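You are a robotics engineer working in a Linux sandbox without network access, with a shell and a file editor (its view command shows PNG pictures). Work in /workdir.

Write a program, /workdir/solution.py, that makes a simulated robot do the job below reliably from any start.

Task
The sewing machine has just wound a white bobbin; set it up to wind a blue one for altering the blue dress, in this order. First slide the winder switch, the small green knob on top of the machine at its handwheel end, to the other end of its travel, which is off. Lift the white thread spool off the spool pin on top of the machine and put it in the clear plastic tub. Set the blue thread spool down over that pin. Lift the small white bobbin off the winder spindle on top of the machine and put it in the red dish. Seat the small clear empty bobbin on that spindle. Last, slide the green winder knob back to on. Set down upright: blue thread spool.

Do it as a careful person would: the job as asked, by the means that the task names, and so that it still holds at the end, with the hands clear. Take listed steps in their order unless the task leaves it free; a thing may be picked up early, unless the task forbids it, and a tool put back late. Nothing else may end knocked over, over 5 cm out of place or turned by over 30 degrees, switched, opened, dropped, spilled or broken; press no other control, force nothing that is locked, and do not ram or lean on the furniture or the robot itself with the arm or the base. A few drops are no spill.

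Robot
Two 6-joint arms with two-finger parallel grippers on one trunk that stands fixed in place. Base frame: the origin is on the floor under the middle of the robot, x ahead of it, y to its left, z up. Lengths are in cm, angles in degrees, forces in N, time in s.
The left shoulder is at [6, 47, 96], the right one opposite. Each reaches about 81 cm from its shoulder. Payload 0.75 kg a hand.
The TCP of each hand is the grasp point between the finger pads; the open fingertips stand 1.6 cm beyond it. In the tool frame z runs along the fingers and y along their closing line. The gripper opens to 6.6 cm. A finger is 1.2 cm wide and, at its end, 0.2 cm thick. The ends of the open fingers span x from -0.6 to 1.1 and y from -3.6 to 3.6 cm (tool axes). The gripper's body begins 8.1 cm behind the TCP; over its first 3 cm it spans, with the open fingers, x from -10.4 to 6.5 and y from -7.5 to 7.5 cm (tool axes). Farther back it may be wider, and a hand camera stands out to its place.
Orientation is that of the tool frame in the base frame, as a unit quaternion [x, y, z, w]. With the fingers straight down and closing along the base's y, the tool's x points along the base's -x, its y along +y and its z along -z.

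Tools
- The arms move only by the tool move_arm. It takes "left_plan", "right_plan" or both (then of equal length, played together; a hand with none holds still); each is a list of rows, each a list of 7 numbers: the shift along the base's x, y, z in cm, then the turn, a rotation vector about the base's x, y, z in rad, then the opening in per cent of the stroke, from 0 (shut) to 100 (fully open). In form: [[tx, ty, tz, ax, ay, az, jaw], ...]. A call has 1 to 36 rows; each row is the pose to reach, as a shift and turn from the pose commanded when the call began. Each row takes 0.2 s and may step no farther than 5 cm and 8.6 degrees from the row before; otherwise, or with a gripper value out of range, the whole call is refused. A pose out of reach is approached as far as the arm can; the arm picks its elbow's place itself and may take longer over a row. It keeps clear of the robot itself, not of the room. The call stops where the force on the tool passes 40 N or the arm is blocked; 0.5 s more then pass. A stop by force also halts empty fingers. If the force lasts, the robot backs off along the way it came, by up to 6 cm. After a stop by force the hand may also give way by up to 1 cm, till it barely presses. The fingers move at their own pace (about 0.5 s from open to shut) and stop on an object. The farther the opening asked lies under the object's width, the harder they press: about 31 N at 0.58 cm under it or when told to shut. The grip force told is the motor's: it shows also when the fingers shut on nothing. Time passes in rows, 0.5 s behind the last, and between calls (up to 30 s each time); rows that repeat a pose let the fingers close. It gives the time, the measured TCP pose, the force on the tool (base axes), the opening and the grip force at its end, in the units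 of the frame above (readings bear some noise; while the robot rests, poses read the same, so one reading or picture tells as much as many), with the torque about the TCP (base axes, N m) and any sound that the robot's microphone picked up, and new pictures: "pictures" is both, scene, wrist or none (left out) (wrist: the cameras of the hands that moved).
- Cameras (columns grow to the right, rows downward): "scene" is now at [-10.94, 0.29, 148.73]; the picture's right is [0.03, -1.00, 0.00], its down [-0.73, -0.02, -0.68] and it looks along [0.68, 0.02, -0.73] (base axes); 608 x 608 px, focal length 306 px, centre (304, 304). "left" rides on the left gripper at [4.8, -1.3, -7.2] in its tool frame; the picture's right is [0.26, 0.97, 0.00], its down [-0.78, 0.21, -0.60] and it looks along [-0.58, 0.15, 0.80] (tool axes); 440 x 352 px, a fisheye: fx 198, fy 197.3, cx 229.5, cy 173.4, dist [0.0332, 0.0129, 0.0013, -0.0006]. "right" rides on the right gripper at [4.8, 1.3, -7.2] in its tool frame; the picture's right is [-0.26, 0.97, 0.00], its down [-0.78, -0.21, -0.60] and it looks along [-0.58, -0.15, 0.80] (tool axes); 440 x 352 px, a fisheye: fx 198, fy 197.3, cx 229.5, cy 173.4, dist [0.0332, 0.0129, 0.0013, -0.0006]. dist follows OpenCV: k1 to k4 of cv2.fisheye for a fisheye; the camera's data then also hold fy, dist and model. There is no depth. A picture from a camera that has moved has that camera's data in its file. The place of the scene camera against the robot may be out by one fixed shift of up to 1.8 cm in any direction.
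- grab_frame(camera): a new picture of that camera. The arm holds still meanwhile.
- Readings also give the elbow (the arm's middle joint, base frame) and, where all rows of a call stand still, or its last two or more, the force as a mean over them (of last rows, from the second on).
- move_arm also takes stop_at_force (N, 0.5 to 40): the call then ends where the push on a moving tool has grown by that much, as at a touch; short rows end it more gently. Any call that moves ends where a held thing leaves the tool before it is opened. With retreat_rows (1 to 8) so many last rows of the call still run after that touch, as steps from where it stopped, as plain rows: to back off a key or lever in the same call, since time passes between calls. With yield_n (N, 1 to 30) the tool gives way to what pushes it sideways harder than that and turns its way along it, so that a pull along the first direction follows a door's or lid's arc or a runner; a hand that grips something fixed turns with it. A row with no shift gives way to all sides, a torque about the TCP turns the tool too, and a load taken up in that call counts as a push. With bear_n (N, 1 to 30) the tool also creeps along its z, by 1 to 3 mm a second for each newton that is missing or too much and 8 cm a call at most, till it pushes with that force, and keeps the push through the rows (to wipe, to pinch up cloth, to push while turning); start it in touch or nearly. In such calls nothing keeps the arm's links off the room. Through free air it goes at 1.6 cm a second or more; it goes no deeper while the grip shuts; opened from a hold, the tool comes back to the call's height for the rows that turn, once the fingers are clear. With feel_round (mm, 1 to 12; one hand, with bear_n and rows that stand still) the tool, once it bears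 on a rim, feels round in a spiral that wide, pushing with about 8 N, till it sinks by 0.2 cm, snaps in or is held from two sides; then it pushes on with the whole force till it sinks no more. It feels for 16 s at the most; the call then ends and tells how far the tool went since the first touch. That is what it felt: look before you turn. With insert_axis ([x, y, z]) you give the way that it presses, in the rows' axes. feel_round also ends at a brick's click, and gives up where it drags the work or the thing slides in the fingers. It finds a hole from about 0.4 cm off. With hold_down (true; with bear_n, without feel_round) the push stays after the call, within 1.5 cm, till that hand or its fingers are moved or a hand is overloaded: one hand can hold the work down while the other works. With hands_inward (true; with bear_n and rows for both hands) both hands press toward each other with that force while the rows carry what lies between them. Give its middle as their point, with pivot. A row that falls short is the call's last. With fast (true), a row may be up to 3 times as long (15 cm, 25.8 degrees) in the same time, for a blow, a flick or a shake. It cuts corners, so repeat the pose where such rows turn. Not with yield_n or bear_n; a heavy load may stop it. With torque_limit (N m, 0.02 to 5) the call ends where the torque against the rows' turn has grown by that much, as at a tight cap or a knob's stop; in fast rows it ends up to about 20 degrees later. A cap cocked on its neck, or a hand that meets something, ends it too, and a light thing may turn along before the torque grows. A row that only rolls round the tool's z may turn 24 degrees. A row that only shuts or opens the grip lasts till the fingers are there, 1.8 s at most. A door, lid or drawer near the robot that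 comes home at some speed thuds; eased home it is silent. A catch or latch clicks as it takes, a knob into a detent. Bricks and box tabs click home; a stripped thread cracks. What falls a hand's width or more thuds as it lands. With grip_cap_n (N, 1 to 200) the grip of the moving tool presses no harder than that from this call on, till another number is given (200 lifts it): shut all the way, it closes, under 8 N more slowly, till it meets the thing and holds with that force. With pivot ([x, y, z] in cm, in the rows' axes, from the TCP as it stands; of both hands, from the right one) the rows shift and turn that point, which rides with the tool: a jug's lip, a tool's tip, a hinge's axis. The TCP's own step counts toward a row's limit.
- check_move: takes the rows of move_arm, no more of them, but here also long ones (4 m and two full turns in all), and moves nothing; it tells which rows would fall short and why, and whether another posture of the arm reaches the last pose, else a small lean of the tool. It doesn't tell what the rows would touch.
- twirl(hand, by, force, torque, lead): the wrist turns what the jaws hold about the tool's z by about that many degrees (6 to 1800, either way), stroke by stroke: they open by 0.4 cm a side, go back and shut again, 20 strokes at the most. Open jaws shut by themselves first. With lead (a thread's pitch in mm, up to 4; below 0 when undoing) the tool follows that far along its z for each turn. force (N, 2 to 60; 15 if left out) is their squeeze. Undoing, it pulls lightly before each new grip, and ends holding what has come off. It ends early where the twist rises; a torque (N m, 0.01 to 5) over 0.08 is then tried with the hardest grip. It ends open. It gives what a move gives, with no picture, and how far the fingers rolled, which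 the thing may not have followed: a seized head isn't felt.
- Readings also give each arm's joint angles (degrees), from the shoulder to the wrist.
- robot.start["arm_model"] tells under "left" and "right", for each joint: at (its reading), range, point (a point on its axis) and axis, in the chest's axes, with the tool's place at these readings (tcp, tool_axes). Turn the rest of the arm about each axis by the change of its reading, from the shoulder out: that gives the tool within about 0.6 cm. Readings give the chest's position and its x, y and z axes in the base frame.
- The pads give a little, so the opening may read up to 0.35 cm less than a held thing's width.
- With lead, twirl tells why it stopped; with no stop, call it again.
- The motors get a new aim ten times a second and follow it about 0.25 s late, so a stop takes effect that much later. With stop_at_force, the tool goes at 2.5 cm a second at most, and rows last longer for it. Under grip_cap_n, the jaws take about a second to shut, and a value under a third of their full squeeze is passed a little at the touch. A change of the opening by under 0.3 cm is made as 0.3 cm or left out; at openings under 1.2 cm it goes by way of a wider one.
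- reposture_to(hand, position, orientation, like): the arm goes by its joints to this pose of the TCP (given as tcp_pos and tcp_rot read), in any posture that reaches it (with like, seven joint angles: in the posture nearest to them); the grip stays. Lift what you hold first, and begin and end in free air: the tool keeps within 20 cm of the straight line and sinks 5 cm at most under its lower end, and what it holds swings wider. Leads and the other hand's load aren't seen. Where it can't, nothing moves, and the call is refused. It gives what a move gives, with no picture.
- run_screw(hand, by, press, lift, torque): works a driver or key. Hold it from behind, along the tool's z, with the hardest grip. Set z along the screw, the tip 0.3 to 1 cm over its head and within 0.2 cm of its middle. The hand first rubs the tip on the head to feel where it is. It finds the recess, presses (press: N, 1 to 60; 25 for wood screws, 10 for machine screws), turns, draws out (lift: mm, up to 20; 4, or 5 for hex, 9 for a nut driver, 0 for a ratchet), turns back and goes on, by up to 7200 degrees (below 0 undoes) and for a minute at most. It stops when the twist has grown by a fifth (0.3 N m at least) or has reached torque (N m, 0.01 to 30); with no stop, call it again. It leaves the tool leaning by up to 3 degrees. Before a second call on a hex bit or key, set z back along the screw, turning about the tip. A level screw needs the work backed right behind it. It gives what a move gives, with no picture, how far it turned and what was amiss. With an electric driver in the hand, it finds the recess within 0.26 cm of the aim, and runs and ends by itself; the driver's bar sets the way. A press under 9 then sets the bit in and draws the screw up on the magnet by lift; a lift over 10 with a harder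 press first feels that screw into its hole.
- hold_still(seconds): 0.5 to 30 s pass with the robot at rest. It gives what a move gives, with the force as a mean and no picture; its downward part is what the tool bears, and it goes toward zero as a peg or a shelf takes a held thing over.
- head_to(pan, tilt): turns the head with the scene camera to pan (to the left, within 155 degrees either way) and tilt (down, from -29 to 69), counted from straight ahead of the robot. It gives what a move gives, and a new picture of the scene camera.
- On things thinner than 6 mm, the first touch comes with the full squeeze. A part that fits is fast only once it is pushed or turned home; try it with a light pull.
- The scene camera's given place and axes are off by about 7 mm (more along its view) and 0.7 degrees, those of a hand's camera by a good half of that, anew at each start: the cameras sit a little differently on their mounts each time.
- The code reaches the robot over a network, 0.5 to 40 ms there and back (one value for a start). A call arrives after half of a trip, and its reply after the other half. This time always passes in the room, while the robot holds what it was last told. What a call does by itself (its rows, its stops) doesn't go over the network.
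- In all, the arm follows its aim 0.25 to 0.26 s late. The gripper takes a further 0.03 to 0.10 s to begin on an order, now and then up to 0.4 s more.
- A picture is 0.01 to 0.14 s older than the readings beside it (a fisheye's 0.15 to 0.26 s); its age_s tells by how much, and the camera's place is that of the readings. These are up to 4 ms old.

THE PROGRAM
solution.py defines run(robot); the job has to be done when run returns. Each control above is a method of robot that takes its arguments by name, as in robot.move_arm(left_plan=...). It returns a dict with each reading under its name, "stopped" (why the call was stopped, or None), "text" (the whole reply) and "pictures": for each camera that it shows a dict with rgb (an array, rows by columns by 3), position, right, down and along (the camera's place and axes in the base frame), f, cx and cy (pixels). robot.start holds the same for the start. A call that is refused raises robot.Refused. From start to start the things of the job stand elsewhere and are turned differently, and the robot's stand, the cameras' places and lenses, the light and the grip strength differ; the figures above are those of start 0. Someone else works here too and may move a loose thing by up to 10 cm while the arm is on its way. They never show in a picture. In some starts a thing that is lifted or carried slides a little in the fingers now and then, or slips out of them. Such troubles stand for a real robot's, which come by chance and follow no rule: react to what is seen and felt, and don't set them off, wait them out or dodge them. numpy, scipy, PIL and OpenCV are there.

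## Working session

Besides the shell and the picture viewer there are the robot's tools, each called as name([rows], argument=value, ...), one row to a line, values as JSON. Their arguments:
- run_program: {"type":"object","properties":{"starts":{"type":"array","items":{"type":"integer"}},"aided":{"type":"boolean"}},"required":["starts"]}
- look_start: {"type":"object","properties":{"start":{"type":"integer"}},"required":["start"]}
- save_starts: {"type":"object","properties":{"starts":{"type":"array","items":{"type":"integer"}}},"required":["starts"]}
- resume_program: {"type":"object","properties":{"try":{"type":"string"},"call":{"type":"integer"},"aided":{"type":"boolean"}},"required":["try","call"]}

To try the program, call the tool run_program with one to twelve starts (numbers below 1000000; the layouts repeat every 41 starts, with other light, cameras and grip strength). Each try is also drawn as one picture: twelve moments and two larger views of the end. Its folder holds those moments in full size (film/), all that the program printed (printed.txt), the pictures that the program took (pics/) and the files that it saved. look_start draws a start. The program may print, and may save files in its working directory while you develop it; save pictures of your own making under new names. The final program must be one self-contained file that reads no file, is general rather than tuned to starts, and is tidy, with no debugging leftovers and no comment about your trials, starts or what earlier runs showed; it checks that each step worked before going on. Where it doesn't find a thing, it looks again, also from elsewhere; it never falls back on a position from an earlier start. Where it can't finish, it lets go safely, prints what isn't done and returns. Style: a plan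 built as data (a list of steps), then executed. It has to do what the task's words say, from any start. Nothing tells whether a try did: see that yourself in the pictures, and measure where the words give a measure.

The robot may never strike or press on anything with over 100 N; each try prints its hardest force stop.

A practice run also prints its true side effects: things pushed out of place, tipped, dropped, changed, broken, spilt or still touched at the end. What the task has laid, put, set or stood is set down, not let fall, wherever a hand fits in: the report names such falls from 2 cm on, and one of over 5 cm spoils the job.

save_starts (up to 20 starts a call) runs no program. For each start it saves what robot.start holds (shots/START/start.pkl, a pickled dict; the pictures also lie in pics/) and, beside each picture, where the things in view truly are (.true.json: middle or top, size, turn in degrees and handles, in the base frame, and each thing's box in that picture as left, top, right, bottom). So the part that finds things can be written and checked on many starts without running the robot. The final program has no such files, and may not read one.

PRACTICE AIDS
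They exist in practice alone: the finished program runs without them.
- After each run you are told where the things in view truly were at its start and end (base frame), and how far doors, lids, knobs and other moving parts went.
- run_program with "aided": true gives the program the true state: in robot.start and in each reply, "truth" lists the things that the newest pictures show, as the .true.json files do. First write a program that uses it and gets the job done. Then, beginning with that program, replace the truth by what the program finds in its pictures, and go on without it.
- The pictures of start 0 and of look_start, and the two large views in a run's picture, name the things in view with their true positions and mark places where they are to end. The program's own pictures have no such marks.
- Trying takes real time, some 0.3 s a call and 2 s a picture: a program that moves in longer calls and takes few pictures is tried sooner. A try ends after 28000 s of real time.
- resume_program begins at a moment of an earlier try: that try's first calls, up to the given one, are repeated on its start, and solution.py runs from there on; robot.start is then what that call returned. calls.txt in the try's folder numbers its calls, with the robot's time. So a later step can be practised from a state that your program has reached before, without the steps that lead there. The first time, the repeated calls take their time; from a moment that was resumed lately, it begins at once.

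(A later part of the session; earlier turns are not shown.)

```bash
cd /workdir; sed -n 1040,1541p solution.py
```

```text
    ray = (place - eye)[None] / norm(place - eye)
    return all(part.depth(eye, ray)[0] > norm(place - eye) for part in HOUSING)


def fit_thing(view, ground, thing, frame, peg, backdrop, shift, rise):
    """Fits a thing near a pose in the machine's frame, which it may leave by about `shift` and `rise`."""
    upright = frame[2, 2] > 0.7
    turn = 0 if upright and thing.kind else min(5 + 5 * shift, 10)
    into = np.kron(np.eye(2), frame[:3, :3].T)
    cov = into @ doubt((0, 0, turn), (shift, shift, rise)) @ into.T
    hiding = HOUSING + [Part(None, KNOB[0].points + end) for end in SWITCH.values()]
    fit = view.fit(thing.shape(upright, peg), ground @ frame, cov,
                   'any' if backdrop == 'cream' else backdrop, [(hiding, ground)])
    return fit._replace(pose=inv(ground) @ fit.pose, share=fit.share * min(fit.count / 22, 1))


def sight(arm, thing, shift, rise):
    """Fits a thing near its known pose in the arm's last picture; tells whether it is there."""
    backdrop = arm.room.surface_under(thing.pose[:3, 3]).backdrop if thing.kind else 'any'
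    fit = fit_thing(arm.view, arm.ground(arm.state), thing, thing.pose, thing.peg, backdrop, shift, rise)
    seen = fit.share > (0.5 if thing.kind else 0.58)
    if seen:
        thing.pose = fit.pose
    return seen


def spot(room, view, ground, thing, around, reach, fallen):
    """Searches a picture for a thing near a place; if it may have `fallen`, also on its peg and on its side."""
    eye, kind, found = inv(ground)[:3, 3], thing.kind, []
    step = kind.radius / 5.5 if kind else 0.7
    blur = int(np.clip(0.8 * step / view.pixel / norm(around - eye), 2, 6))
    stances = [(np.eye(4), [0] if kind else range(0, 180, 15))]
    if kind and fallen:
        stances.append((pose((-kind.height / 2, 0, kind.radius), about_y(90 * DEG)), range(0, 180, 20)))
        if norm(kind.peg.seat - around) < reach and all(other.peg is not kind.peg for other in room.placed()):
            found.append((fit_thing(view, ground, thing, pose(kind.peg.seat), kind.peg, 'any', 0.1, 0.1), kind.peg))
    for surface, (stance, yaws) in product(room.surfaces() if kind and fallen else [TABLE], stances):
        area = np.clip(np.add.outer(around[:2], (-reach, reach)).T, *np.transpose(surface.area)).T
        if abs(surface.level - around[2]) > 10:
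            continue
        level = pose(UP * surface.level)
        parts = thing.shape(stance[2, 2] > 0.7)
        likely = [level @ frame for frame in view.scan(parts, ground @ level, area, yaws, step, blur,
                                                       surface.backdrop, stance)[:20]]
        likely = [frame for frame in likely if in_sight(eye, carried(frame, UP * 0.6) + UP * 0.4)
                  and (not kind or room.surface_under(frame[:3, 3]).level == surface.level)]
        found += [(fit_thing(view, ground, thing, frame, None, surface.backdrop, max(step, 0.3), 0.05), None)
                  for frame in likely[:4]]
    fit, peg = max(found, key=lambda entry: entry[0].share + (0.15 if entry[1] else 0), default=(None, None))
    if fit and fit.share > (0.55 if peg else 0.7):
        thing.pose, thing.peg = fit.pose, peg


def look_at(arm, place, turn):
    """Points a hand's camera at a place, with the hand turned by about `turn` degrees."""
    options = []
    for heading, tilt, distance in product(HEADINGS, (0, 15, 30, 45, 58), (31, 25, 19)):
        axes = pointing(heading, tilt)
        eye = place - distance * axes @ GAZE
        tool = pose(eye - axes @ EYE, axes)
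        if in_sight(eye, place + UP):
            options.append((abs(twist(arm, tool) - turn) / 100 + tilt / 80 + (31 - distance) / 40, [tool], tool))
    tool = choose(arm, options, STROKE)
    use(arm)
    if not arm.load:
        arm.opening = STROKE
    arm.travel(arm.joints_for(tool))
    arm.look()


def search(room, thing):
    """Looks for a thing from one place after another, beginning where it was last."""
    fallen = thing.hint is not RIGHT_OF_MACHINE
    start = np.r_[thing.hint[:2], room.surface_under(thing.hint).level]
    if thing.name == 'tub':
        rest(nearest_arm(room, start))
        for view in scene_views(room):
            ground = view.fit(MACHINE, inv(view.camera) @ room.machine_in_scene, doubt(1, 1)).pose
            spot(room, view, ground, thing, start, 28, False)
            if thing.pose is not None:
                return
    outlooks = [(start, 20), (start, -25)] + [(place, turn) for turn in (10, -30) for place in LOOKOUTS]
    for count, (place, turn) in enumerate(sorted(outlooks, key=lambda outlook: (
            norm((outlook[0] - start) * (1, 1, 0.3 if start[2] > outlook[0][2] else 2)) + abs(outlook[1]) / 3))):
        arm = nearest_arm(room, place)
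        try:
            look_at(arm, place, turn)
        except Dropped:
            raise
        except Trouble:
            continue
        ground = arm.ground(arm.state)
        unseen = [other for other in room.things.values()
                  if other.pose is None and other.hint is RIGHT_OF_MACHINE and other is not thing]
        for other in [*unseen, thing] if thing.pose is None else unseen:
            view = copy(arm.view)
            for known in room.placed():
                if not (known.floor and other is thing and fallen):
                    view.cover(known.parts, ground @ known.pose, 2)
            if other is thing or norm(place - RIGHT_OF_MACHINE) < 25:
                spot(room, view, ground, other, place, 19, other is thing and (fallen or count > 2))
        if thing.pose is not None and (fallen or count > 1 or all(other.pose is not None for other in unseen)):
            return
    if thing.pose is None:
        raise Lost(f'the {thing.name} is not to be seen')


# ---------------------------------------------------------------- handling

# Where a thing is to stand: (dislike, place) to choose from, how far it may lean, how high the hand comes and goes,
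# and the peg that it goes over.
Berth = namedtuple('Berth', 'places leans hover rise peg', defaults=[None])
SPARE_PLACES = np.array([*product((-12, -8, -4, 0), range(-11, -36, -4), [0.0]),
                         *product([-13], range(-7, 30, 4), [0.0])])


def peg_berth(peg):
    return Berth([(0, peg.seat)], (0,), peg.tip - peg.seat[2] + 1.5, 0, peg)


def vessel_berth(vessel):
    if vessel.name == 'dish':
        return Berth([(0, carried(vessel.pose, UP * vessel.floor))], (0, 10, 20), 6, 1)
    spots = enumerate([(0, 0), (1.5, 0), (-1.5, 0), (0, 0.8), (0, -0.8), (3, 0), (-3, 0)])
    return Berth([(0.03 * index, carried(vessel.pose, (x, y, vessel.floor))) for index, (x, y) in spots],
                 (0, 7, 14, 20), 7, 4)


def spare_berth(giver, taker):
    """Free places on the machine's top and on the table where an arm can leave a thing for itself or the other."""
    room = giver.room
    middle = np.mean([arm.base(arm.state)[1, 3] for arm in room.arms.values()])
    top = [(0.5 * (giver is taker) + 0.03 * index, np.array([-0.8, np.clip(middle + shift, 13.5, 22), TOP.level]))
           for index, shift in enumerate((0, -2, 2))]
    unknown = any(thing.pose is None for thing in room.things.values())
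    table = []
    for place, gap in zip(SPARE_PLACES, room.boxes().gaps(SPARE_PLACES + 2 * UP)[:, 1:].min(1)):
        stretch = max(giver.distance(place) - 50, taker.distance(place) - 50, 0) / 30
        crowding = max(9 - gap, 0) / 10 + (unknown and place[1] < 0)
        if gap > 3:
            table.append((0.5 * (giver is not taker) + stretch + crowding, place))
    return Berth(top + sorted(table, key=lambda entry: entry[0])[:6], (0, 10, 20), 2, 0)


def grasp(kind, frame, tilt):
    """The tool pose that holds a thing whose foot is at `frame`, with the fingers tilted toward that frame's x."""
    turn = pointing(0, tilt)
    return frame @ pose(UP * kind.grip - turn @ kind.pad, turn)


def holding(kind, held, place, heading, lean=0):
    """The tool pose at which a thing, held at pose `held`, stands at a place and leans by so many degrees."""
    lifted = place + UP * kind.radius * abs(np.sin(lean * DEG))
    return pose(lifted, about_z(heading * DEG) @ about_y(lean * DEG)) @ inv(held)


def best_way(arm, berth, thing, held):
    """The merit and the (place, heading, lean) of the best way to stand a thing, held so, in a berth."""
    options, places = [], [(dislike, place) for dislike, place in berth.places if arm.distance(place) < REACH]
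    for (dislike, place), heading, lean in product(places, HEADINGS, berth.leans):
        tool = holding(thing.kind, held, place, heading, lean)
        dislike += lean / (60 if berth.rise > 2 else 25) + abs(twist(arm, tool)) / 400
        poses = [raised(tool, berth.hover), tool, backed(raised(tool, berth.rise), 3)]
        options.append((dislike, poses, (place, heading, lean)))
    return rank(arm, options, thing.kind.opening, arm.room.boxes([thing], [berth.peg.seat] if berth.peg else []))


def tilts_for(arm, thing, berth):
    """The merit of each tilt of the grasp with which the arm can stand a thing in a berth."""
    kind = thing.kind
    merits = {tilt: best_way(arm, berth, thing, inv(grasp(kind, np.eye(4), tilt)))[0]
              for tilt in kind.tilts if tilt <= kind.steepest or not berth.peg}
    return {tilt: merit for tilt, merit in merits.items() if merit > -np.inf}


def lift_for(thing):
    return thing.peg.tip - thing.peg.seat[2] + 1.2 if thing.peg else 1.5


def best_grasp(arm, thing, tilts):
    """The merit and the (frame, tilt) of the best grasp, given the merits of the tilts."""
    kind, options = thing.kind, []
    if thing.upright:
        frames = [pose(thing.pose[:3, 3], about_z(heading * DEG)) for heading in HEADINGS]
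    else:
        ends = thing.pose, thing.pose @ pose(UP * kind.height, np.diag([1, -1, -1]))
        frames = [end @ pose(turn=about_z(roll * DEG)) for end in ends for roll in (0, -12, 12)]
    for frame, (tilt, merit) in product(frames, tilts.items()):
        tool = grasp(kind, frame, tilt)
        dislike = 1 - merit + tilt / 100 + abs(twist(arm, tool)) / 400 + abs(tool[2, 1])
        options.append((dislike, [backed(tool, 5), tool, raised(tool, lift_for(thing))], (frame, tilt)))
    return rank(arm, options, kind.opening, arm.room.boxes([thing], [thing.peg.seat] if thing.peg else []))


def relay_berth(giver, taker, thing, tilts):
    """The spare places from which the taker can pick a thing up with one of these tilts, rated by how well."""
    berth, stood, places = spare_berth(giver, taker), copy(thing), []
    for dislike, place in berth.places:
        stood.pose, stood.peg = pose(place), None
        merit, way = best_grasp(taker, stood, tilts)
        if way:
            places.append((dislike - merit, place))
    return berth._replace(places=places)


def take(arm, thing, frame, tilt):
    """Picks a thing up, looking at it anew on the way in."""
    kind, peg = thing.kind, thing.peg
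    use(arm)
    arm.opening = kind.opening
    arm.travel(arm.joints_for(backed(grasp(kind, frame, tilt), 5)))
    thing.pose = frame
    for distance, shift in ((2, 0.7), (0, 0.3), (0, 0.1)):
        arm.look()
        seen = sight(arm, thing, 0.05 if peg else shift, 0.03 if thing.on_machine else 0.15)
        if not seen and not peg:
            thing.lose()
        if thing.pose is None or norm(thing.pose[:2, 3] - frame[:2, 3]) > 1.5:
            raise Trouble(f'the {thing.name} is no longer where it was')
        arm.settle(backed(grasp(kind, thing.pose, tilt), distance), 0.12 + 0.1 * distance,
                   kind.height / 10 + 0.2 * distance)
    arm.grip(2 * kind.radius + 0.5, rows=2)
    arm.grip(0, rows=5)
    if abs(arm.width - 2 * kind.radius) > 0.6:
        arm.grip(kind.opening)
        thing.lose()
        raise Trouble(f'the fingers did not close on the {thing.name}')
    lift = lift_for(thing)
    thing.pose, thing.peg, arm.load = inv(arm.tool) @ thing.pose, None, thing
    thing.pose[1, 3] -= carried(thing.pose, UP * kind.grip)[1]
    arm.slide(raised(arm.tool, lift), pace=0.6, free=not peg)
    arm.look()


def foot(arm):
    return (arm.tool @ arm.load.pose)[:3, 3]


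def lower(arm, target, depth):
    """Lowers the tool to a pose and `depth` beyond; gives how far above that it was held up."""
    arm.slide(raised(target, -depth), pace=0.35, free=False)
    return arm.tool[2, 3] - target[2, 3] + depth


def let_go(arm, rise=0.0, peg=None):
    """Takes the pressure off, opens the fingers, draws back and checks that the thing stands there."""
    thing, place = arm.load, foot(arm)
    arm.follow([arm.joints], free=False)
    arm.load = None
    thing.pose, thing.peg = pose(peg.seat if peg else np.r_[place[:2], arm.room.surface_under(place).level]), peg
    try:
        arm.grip(2 * thing.kind.radius + 0.4, rows=3)
        arm.grip(thing.kind.opening, rows=2)
        if rise:
            arm.slide(raised(arm.tool, rise))
        arm.slide(backed(arm.tool, 3))
    except Trouble:
        arm.opening = thing.kind.opening
        draw_back(arm)
    arm.look()
    if not sight(arm, thing, 0.1 if peg else 0.4, 0.2):
        thing.lose()
        raise Trouble(f'the {thing.name} is not seen where it was put')
    if peg and thing.pose[2, 3] > peg.seat[2] + 0.4:
        raise Trouble(f'the {thing.name} is not down on its seat')


def way_into(arm, berth):
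    way = best_way(arm, berth, arm.load, arm.load.pose)[1]
    if way is None:
        raise Trouble(f'the {arm.side} hand has no room to set the {arm.load.name} down')
    return way


def check_vessel(arm, vessel):
    """Finds a vessel again in the arm's last picture; gives how far off its known place it is."""
    before = vessel.pose[:3, 3]
    if not sight(arm, vessel, 0.7, 0.25):
        vessel.lose()
    if vessel.pose is None or norm(vessel.pose[:2, 3] - before[:2]) > 2:
        raise Trouble(f'the {vessel.name} is no longer where it was')
    return vessel.pose[:3, 3] - before


def stand_in(arm, berth, vessel=None):
    """Stands the held thing in a berth, which may be in a vessel."""
    thing = arm.load
    use(arm)
    place, heading, lean = way_into(arm, berth)
    arm.travel(arm.joints_for(raised(holding(thing.kind, thing.pose, place, heading, lean), berth.hover)))
    arm.look()
    if vessel:
        place = place + check_vessel(arm, vessel)
    target = holding(thing.kind, thing.pose, place, heading, lean)
    if arm.ease([target], arm.width, arm.room.boxes()) < -0.2:
        raise Trouble(f'the {thing.name} has shifted in the fingers')
    arm.settle(raised(target, 0.8), 0.2, 0.3)
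    if not any(lower(arm, target, depth) > 0.25 for depth in (0.3, 0.6, 0.9, 1.2, 1.5)):
        if vessel:
            vessel.lose()
        raise Trouble(f'the {thing.name} finds nothing to stand on')
    let_go(arm, berth.rise)


# Offsets (forward, left) at which a hole is tried on its peg, one after another.
PECKS = [(0, 0), (0, 0), (0.08, 0), (0.16, 0), (-0.08, 0), (0, 0), (0.04, 0.07), (0.04, -0.07), (0.24, 0),
         (-0.16, 0), (0.12, 0.07), (0.12, -0.07), (0.32, 0), (-0.08, 0.07), (-0.08, -0.07), (-0.24, 0)]


def thread_onto(arm, peg):
    """Lowers the held thing over a peg down to its seat, and lets go."""
    thing, berth, length = arm.load, peg_berth(peg), peg.tip - peg.seat[2]
    _, heading, _ = way_into(arm, berth)

    def over(place, height):
        return raised(holding(thing.kind, thing.pose, place, heading), height)

    arm.travel(arm.joints_for(over(peg.seat, berth.hover)))
    for forward, left in PECKS:
        aim = peg.seat + about_z(heading * DEG) @ (forward, left, 0)
        for height in (0.6, 0.35, 0.35):
            arm.look()
            if arm.ease([over(aim, 0)], arm.width, arm.room.boxes(spots=[peg.seat])) < -0.2:
                raise Trouble(f'the {thing.name} has shifted in the fingers')
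            miss = foot(arm) - aim - UP * length
            if norm(miss[:2]) < 0.06 and 0.1 < miss[2] < 0.6:
                break
            arm.settle(over(aim, length + height), 0.05, 0.2)
        seated = over(aim, 0)
        held_up = lower(arm, raised(seated, length), 0.8)
        arm.look()
        if held_up < 0.55 and foot(arm)[2] < peg.tip - 0.3:
            break
        arm.slide(raised(arm.tool, peg.tip + 0.4 - foot(arm)[2]))
    else:
        stand_in(arm, spare_berth(arm, arm))
        raise Trouble(f'the {thing.name} does not go onto its peg')
    for depth in (0.4, 1.0, 1.6):
        if 0.25 < lower(arm, seated, depth) < depth + 0.12:
            break
    let_go(arm, peg=peg)


def sits_well(arm, berth):
    """Whether the thing is held so that it can go into the berth."""
    thing = arm.load
    tilt = np.arccos(-thing.pose[2, 2]) / DEG
    return (not berth.peg or tilt < thing.kind.steepest + 6) and best_way(arm, berth, thing, thing.pose)[1] is not None


def fetch(room, thing, berth):
    """Gets a thing into a hand, fit for its berth, if need be by way of a spare place; gives that arm."""
    tilts = {arm: tilts_for(arm, thing, berth) for arm in room.arms.values()}
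    placer = max(tilts, key=lambda arm: max(tilts[arm].values(), default=-np.inf))
    if not tilts[placer]:
        raise Trouble(f'no hand reaches the place for the {thing.name}')

    def relay_for(arm):
        return relay_berth(arm, placer, thing, tilts[placer])

    for detour in (0.8, 3, 3):
        holder = room.holder(thing)
        if holder and sits_well(holder, berth):
            return holder
        if holder:
            stand_in(holder, relay_for(holder))
        merit, way, taker = ablest(room, lambda arm: best_grasp(arm, thing, tilts[arm]))
        if merit < 0.3 - detour:
            relay = ablest(room, lambda arm: best_grasp(arm, thing, tilts_for(arm, thing, relay_for(arm))))
            if relay[0] - detour > merit:
                _, way, taker = relay
        if way is None:
            raise Trouble(f'no hand has room at the {thing.name}')
        take(taker, thing, *way)
    raise Trouble(f'the {thing.name} does not sit well in the fingers')


def draw_back(arm):
    """After a mishap, takes a hand a little way out of where it is."""
    if norm(arm.joints - arm.home) > 0.1:
        tool = arm.tool
        ways = [raised(tool, 6), raised(tool, 3), backed(tool, 4)] if arm.load else [backed(tool, 4), raised(tool, 3)]
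        with suppress(Trouble):
            arm.slide(choose(arm, [(index, [way], way) for index, way in enumerate(ways)], arm.width))


# ---------------------------------------------------------------- the steps

def read_switch(arm):
    """Where along its slot the winder knob stands."""
    arm.look()
    ground, middle = arm.ground(arm.state), (SWITCH['on'] + SWITCH['off']) / 2
    fit = arm.view.fit(KNOB, ground @ pose(middle), doubt(0, (0.7, 0.03, 0.03)))
    if fit.share < 0.5:
        raise Trouble('the winder knob is not to be seen')
    return (inv(ground) @ fit.pose)[:3, 3]


def set_switch(room, to):
    """Sets the fingers around the knob and pushes it with one of them to an end of its slot."""
    end, kind = SWITCH[to], KNOB_KIND
    middle = (SWITCH['on'] + SWITCH['off']) / 2
    way = (end - middle) / norm(end - middle)

    def at(place, heading, tilt):
        return grasp(kind, pose(place, about_z(heading * DEG)), tilt)

    options = []
    for side, askew, tilt in product((90, -90), range(-30, 31, 10), kind.tilts):
        hand = side + askew, tilt
        tools = [*(at(place, *hand) for place in SWITCH.values()), backed(at(middle, *hand), 4)]
        options.append((abs(askew) / 40 + tilt / 150 + 0.5 * (side < 0), tools, hand))
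    arm = ablest(room, lambda arm: rank(arm, options, kind.opening, room.boxes(spots=SWITCH.values())))[2]
    use(arm)
    hand = choose(arm, options, kind.opening, SWITCH.values())
    arm.opening, room.switch = kind.opening, None
    arm.travel(arm.joints_for(backed(at(middle, *hand), 4)))
    knob = read_switch(arm)
    for push, tolerance in ((0.35, 0.03), (0.6, 0.035), (0.9, 0.06), (1.3, 0.15)):
        if (end - knob) @ way > 0.03:
            arm.settle(backed(at(knob, *hand), 1.5), 0.2, 0.5)
            arm.settle(at(knob, *hand), 0.15, 0.2)
            arm.grip(2 * kind.radius + 0.5, rows=2)
            arm.slide(at(end + way * (0.25 + push), *hand), pace=0.3, free=False)
            arm.slide(at(end, *hand), pace=0.3, free=False)
            arm.grip(kind.opening, rows=2)
            arm.slide(backed(arm.tool, 3))
            knob = read_switch(arm)
        if (end - knob) @ way < tolerance:
            room.switch = to
            return
    raise Trouble(f'the winder knob does not stay at {to}')


def put_in(room, name, vessel):
    thing, vessel = room.things[name], room.things[vessel]
    for wanted in (vessel, thing):
        if wanted.pose is None:
            search(room, wanted)
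    if room.holder(thing) or not vessel.holds(thing.pose[:3, 3]):
        arm = fetch(room, thing, vessel_berth(vessel))
        stand_in(arm, vessel_berth(vessel), vessel)
        check_vessel(arm, vessel)
        if not vessel.holds(thing.pose[:3, 3]):
            raise Trouble(f'the {name} is not in the {vessel.name}')


def put_on(room, name, peg):
    thing = room.things[name]
    if thing.pose is None:
        search(room, thing)
    if thing.peg is not peg or thing.pose[2, 3] > peg.seat[2] + 0.4:
        thread_onto(fetch(room, thing, peg_berth(peg)), peg)


def clear_hands(room):
    """Sets down what a hand still holds and takes both arms back."""
    for arm in room.arms.values():
        if arm.load:
            stand_in(arm, spare_berth(arm, arm))
    for arm in room.arms.values():
        rest(arm)


PLAN = [
    ('find the sewing machine', find_machine, {}),
    ('slide the winder switch to off', set_switch, {'to': 'off'}),
    ('put the white spool in the tub', put_in, {'name': 'white spool', 'vessel': 'tub'}),
    ('set the blue spool on the pin', put_on, {'name': 'blue spool', 'peg': PIN}),
    ('put the white bobbin in the dish', put_in, {'name': 'white bobbin', 'vessel': 'dish'}),
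    ('seat the clear bobbin on the spindle', put_on, {'name': 'clear bobbin', 'peg': SPINDLE}),
    ('slide the winder switch to on', set_switch, {'to': 'on'}),
    ('take the hands clear', clear_hands, {}),
]
TRIES = 8


def attempt(room, step, arguments):
    """Runs a step till it works; gives what stood in the way if it never does."""
    for _ in range(TRIES):
        try:
            return step(room, **arguments)
        except Lost as trouble:
            return trouble
        except (Trouble, room.robot.Refused) as trouble:
            reason = trouble
        for arm in room.arms.values():
            draw_back(arm)
    return reason


def run(robot):
    room = Room(robot)
    for index, (what, step, arguments) in enumerate(PLAN):
        trouble = attempt(room, step, arguments)
        if trouble:
            print(f'not done: {what} ({trouble})')
            attempt(room, clear_hands, {})
            for later, _, _ in PLAN[index + 1:-1]:
                print(f'not done: {later}')
            return
    print('done: the machine is set up to wind the blue bobbin')
```

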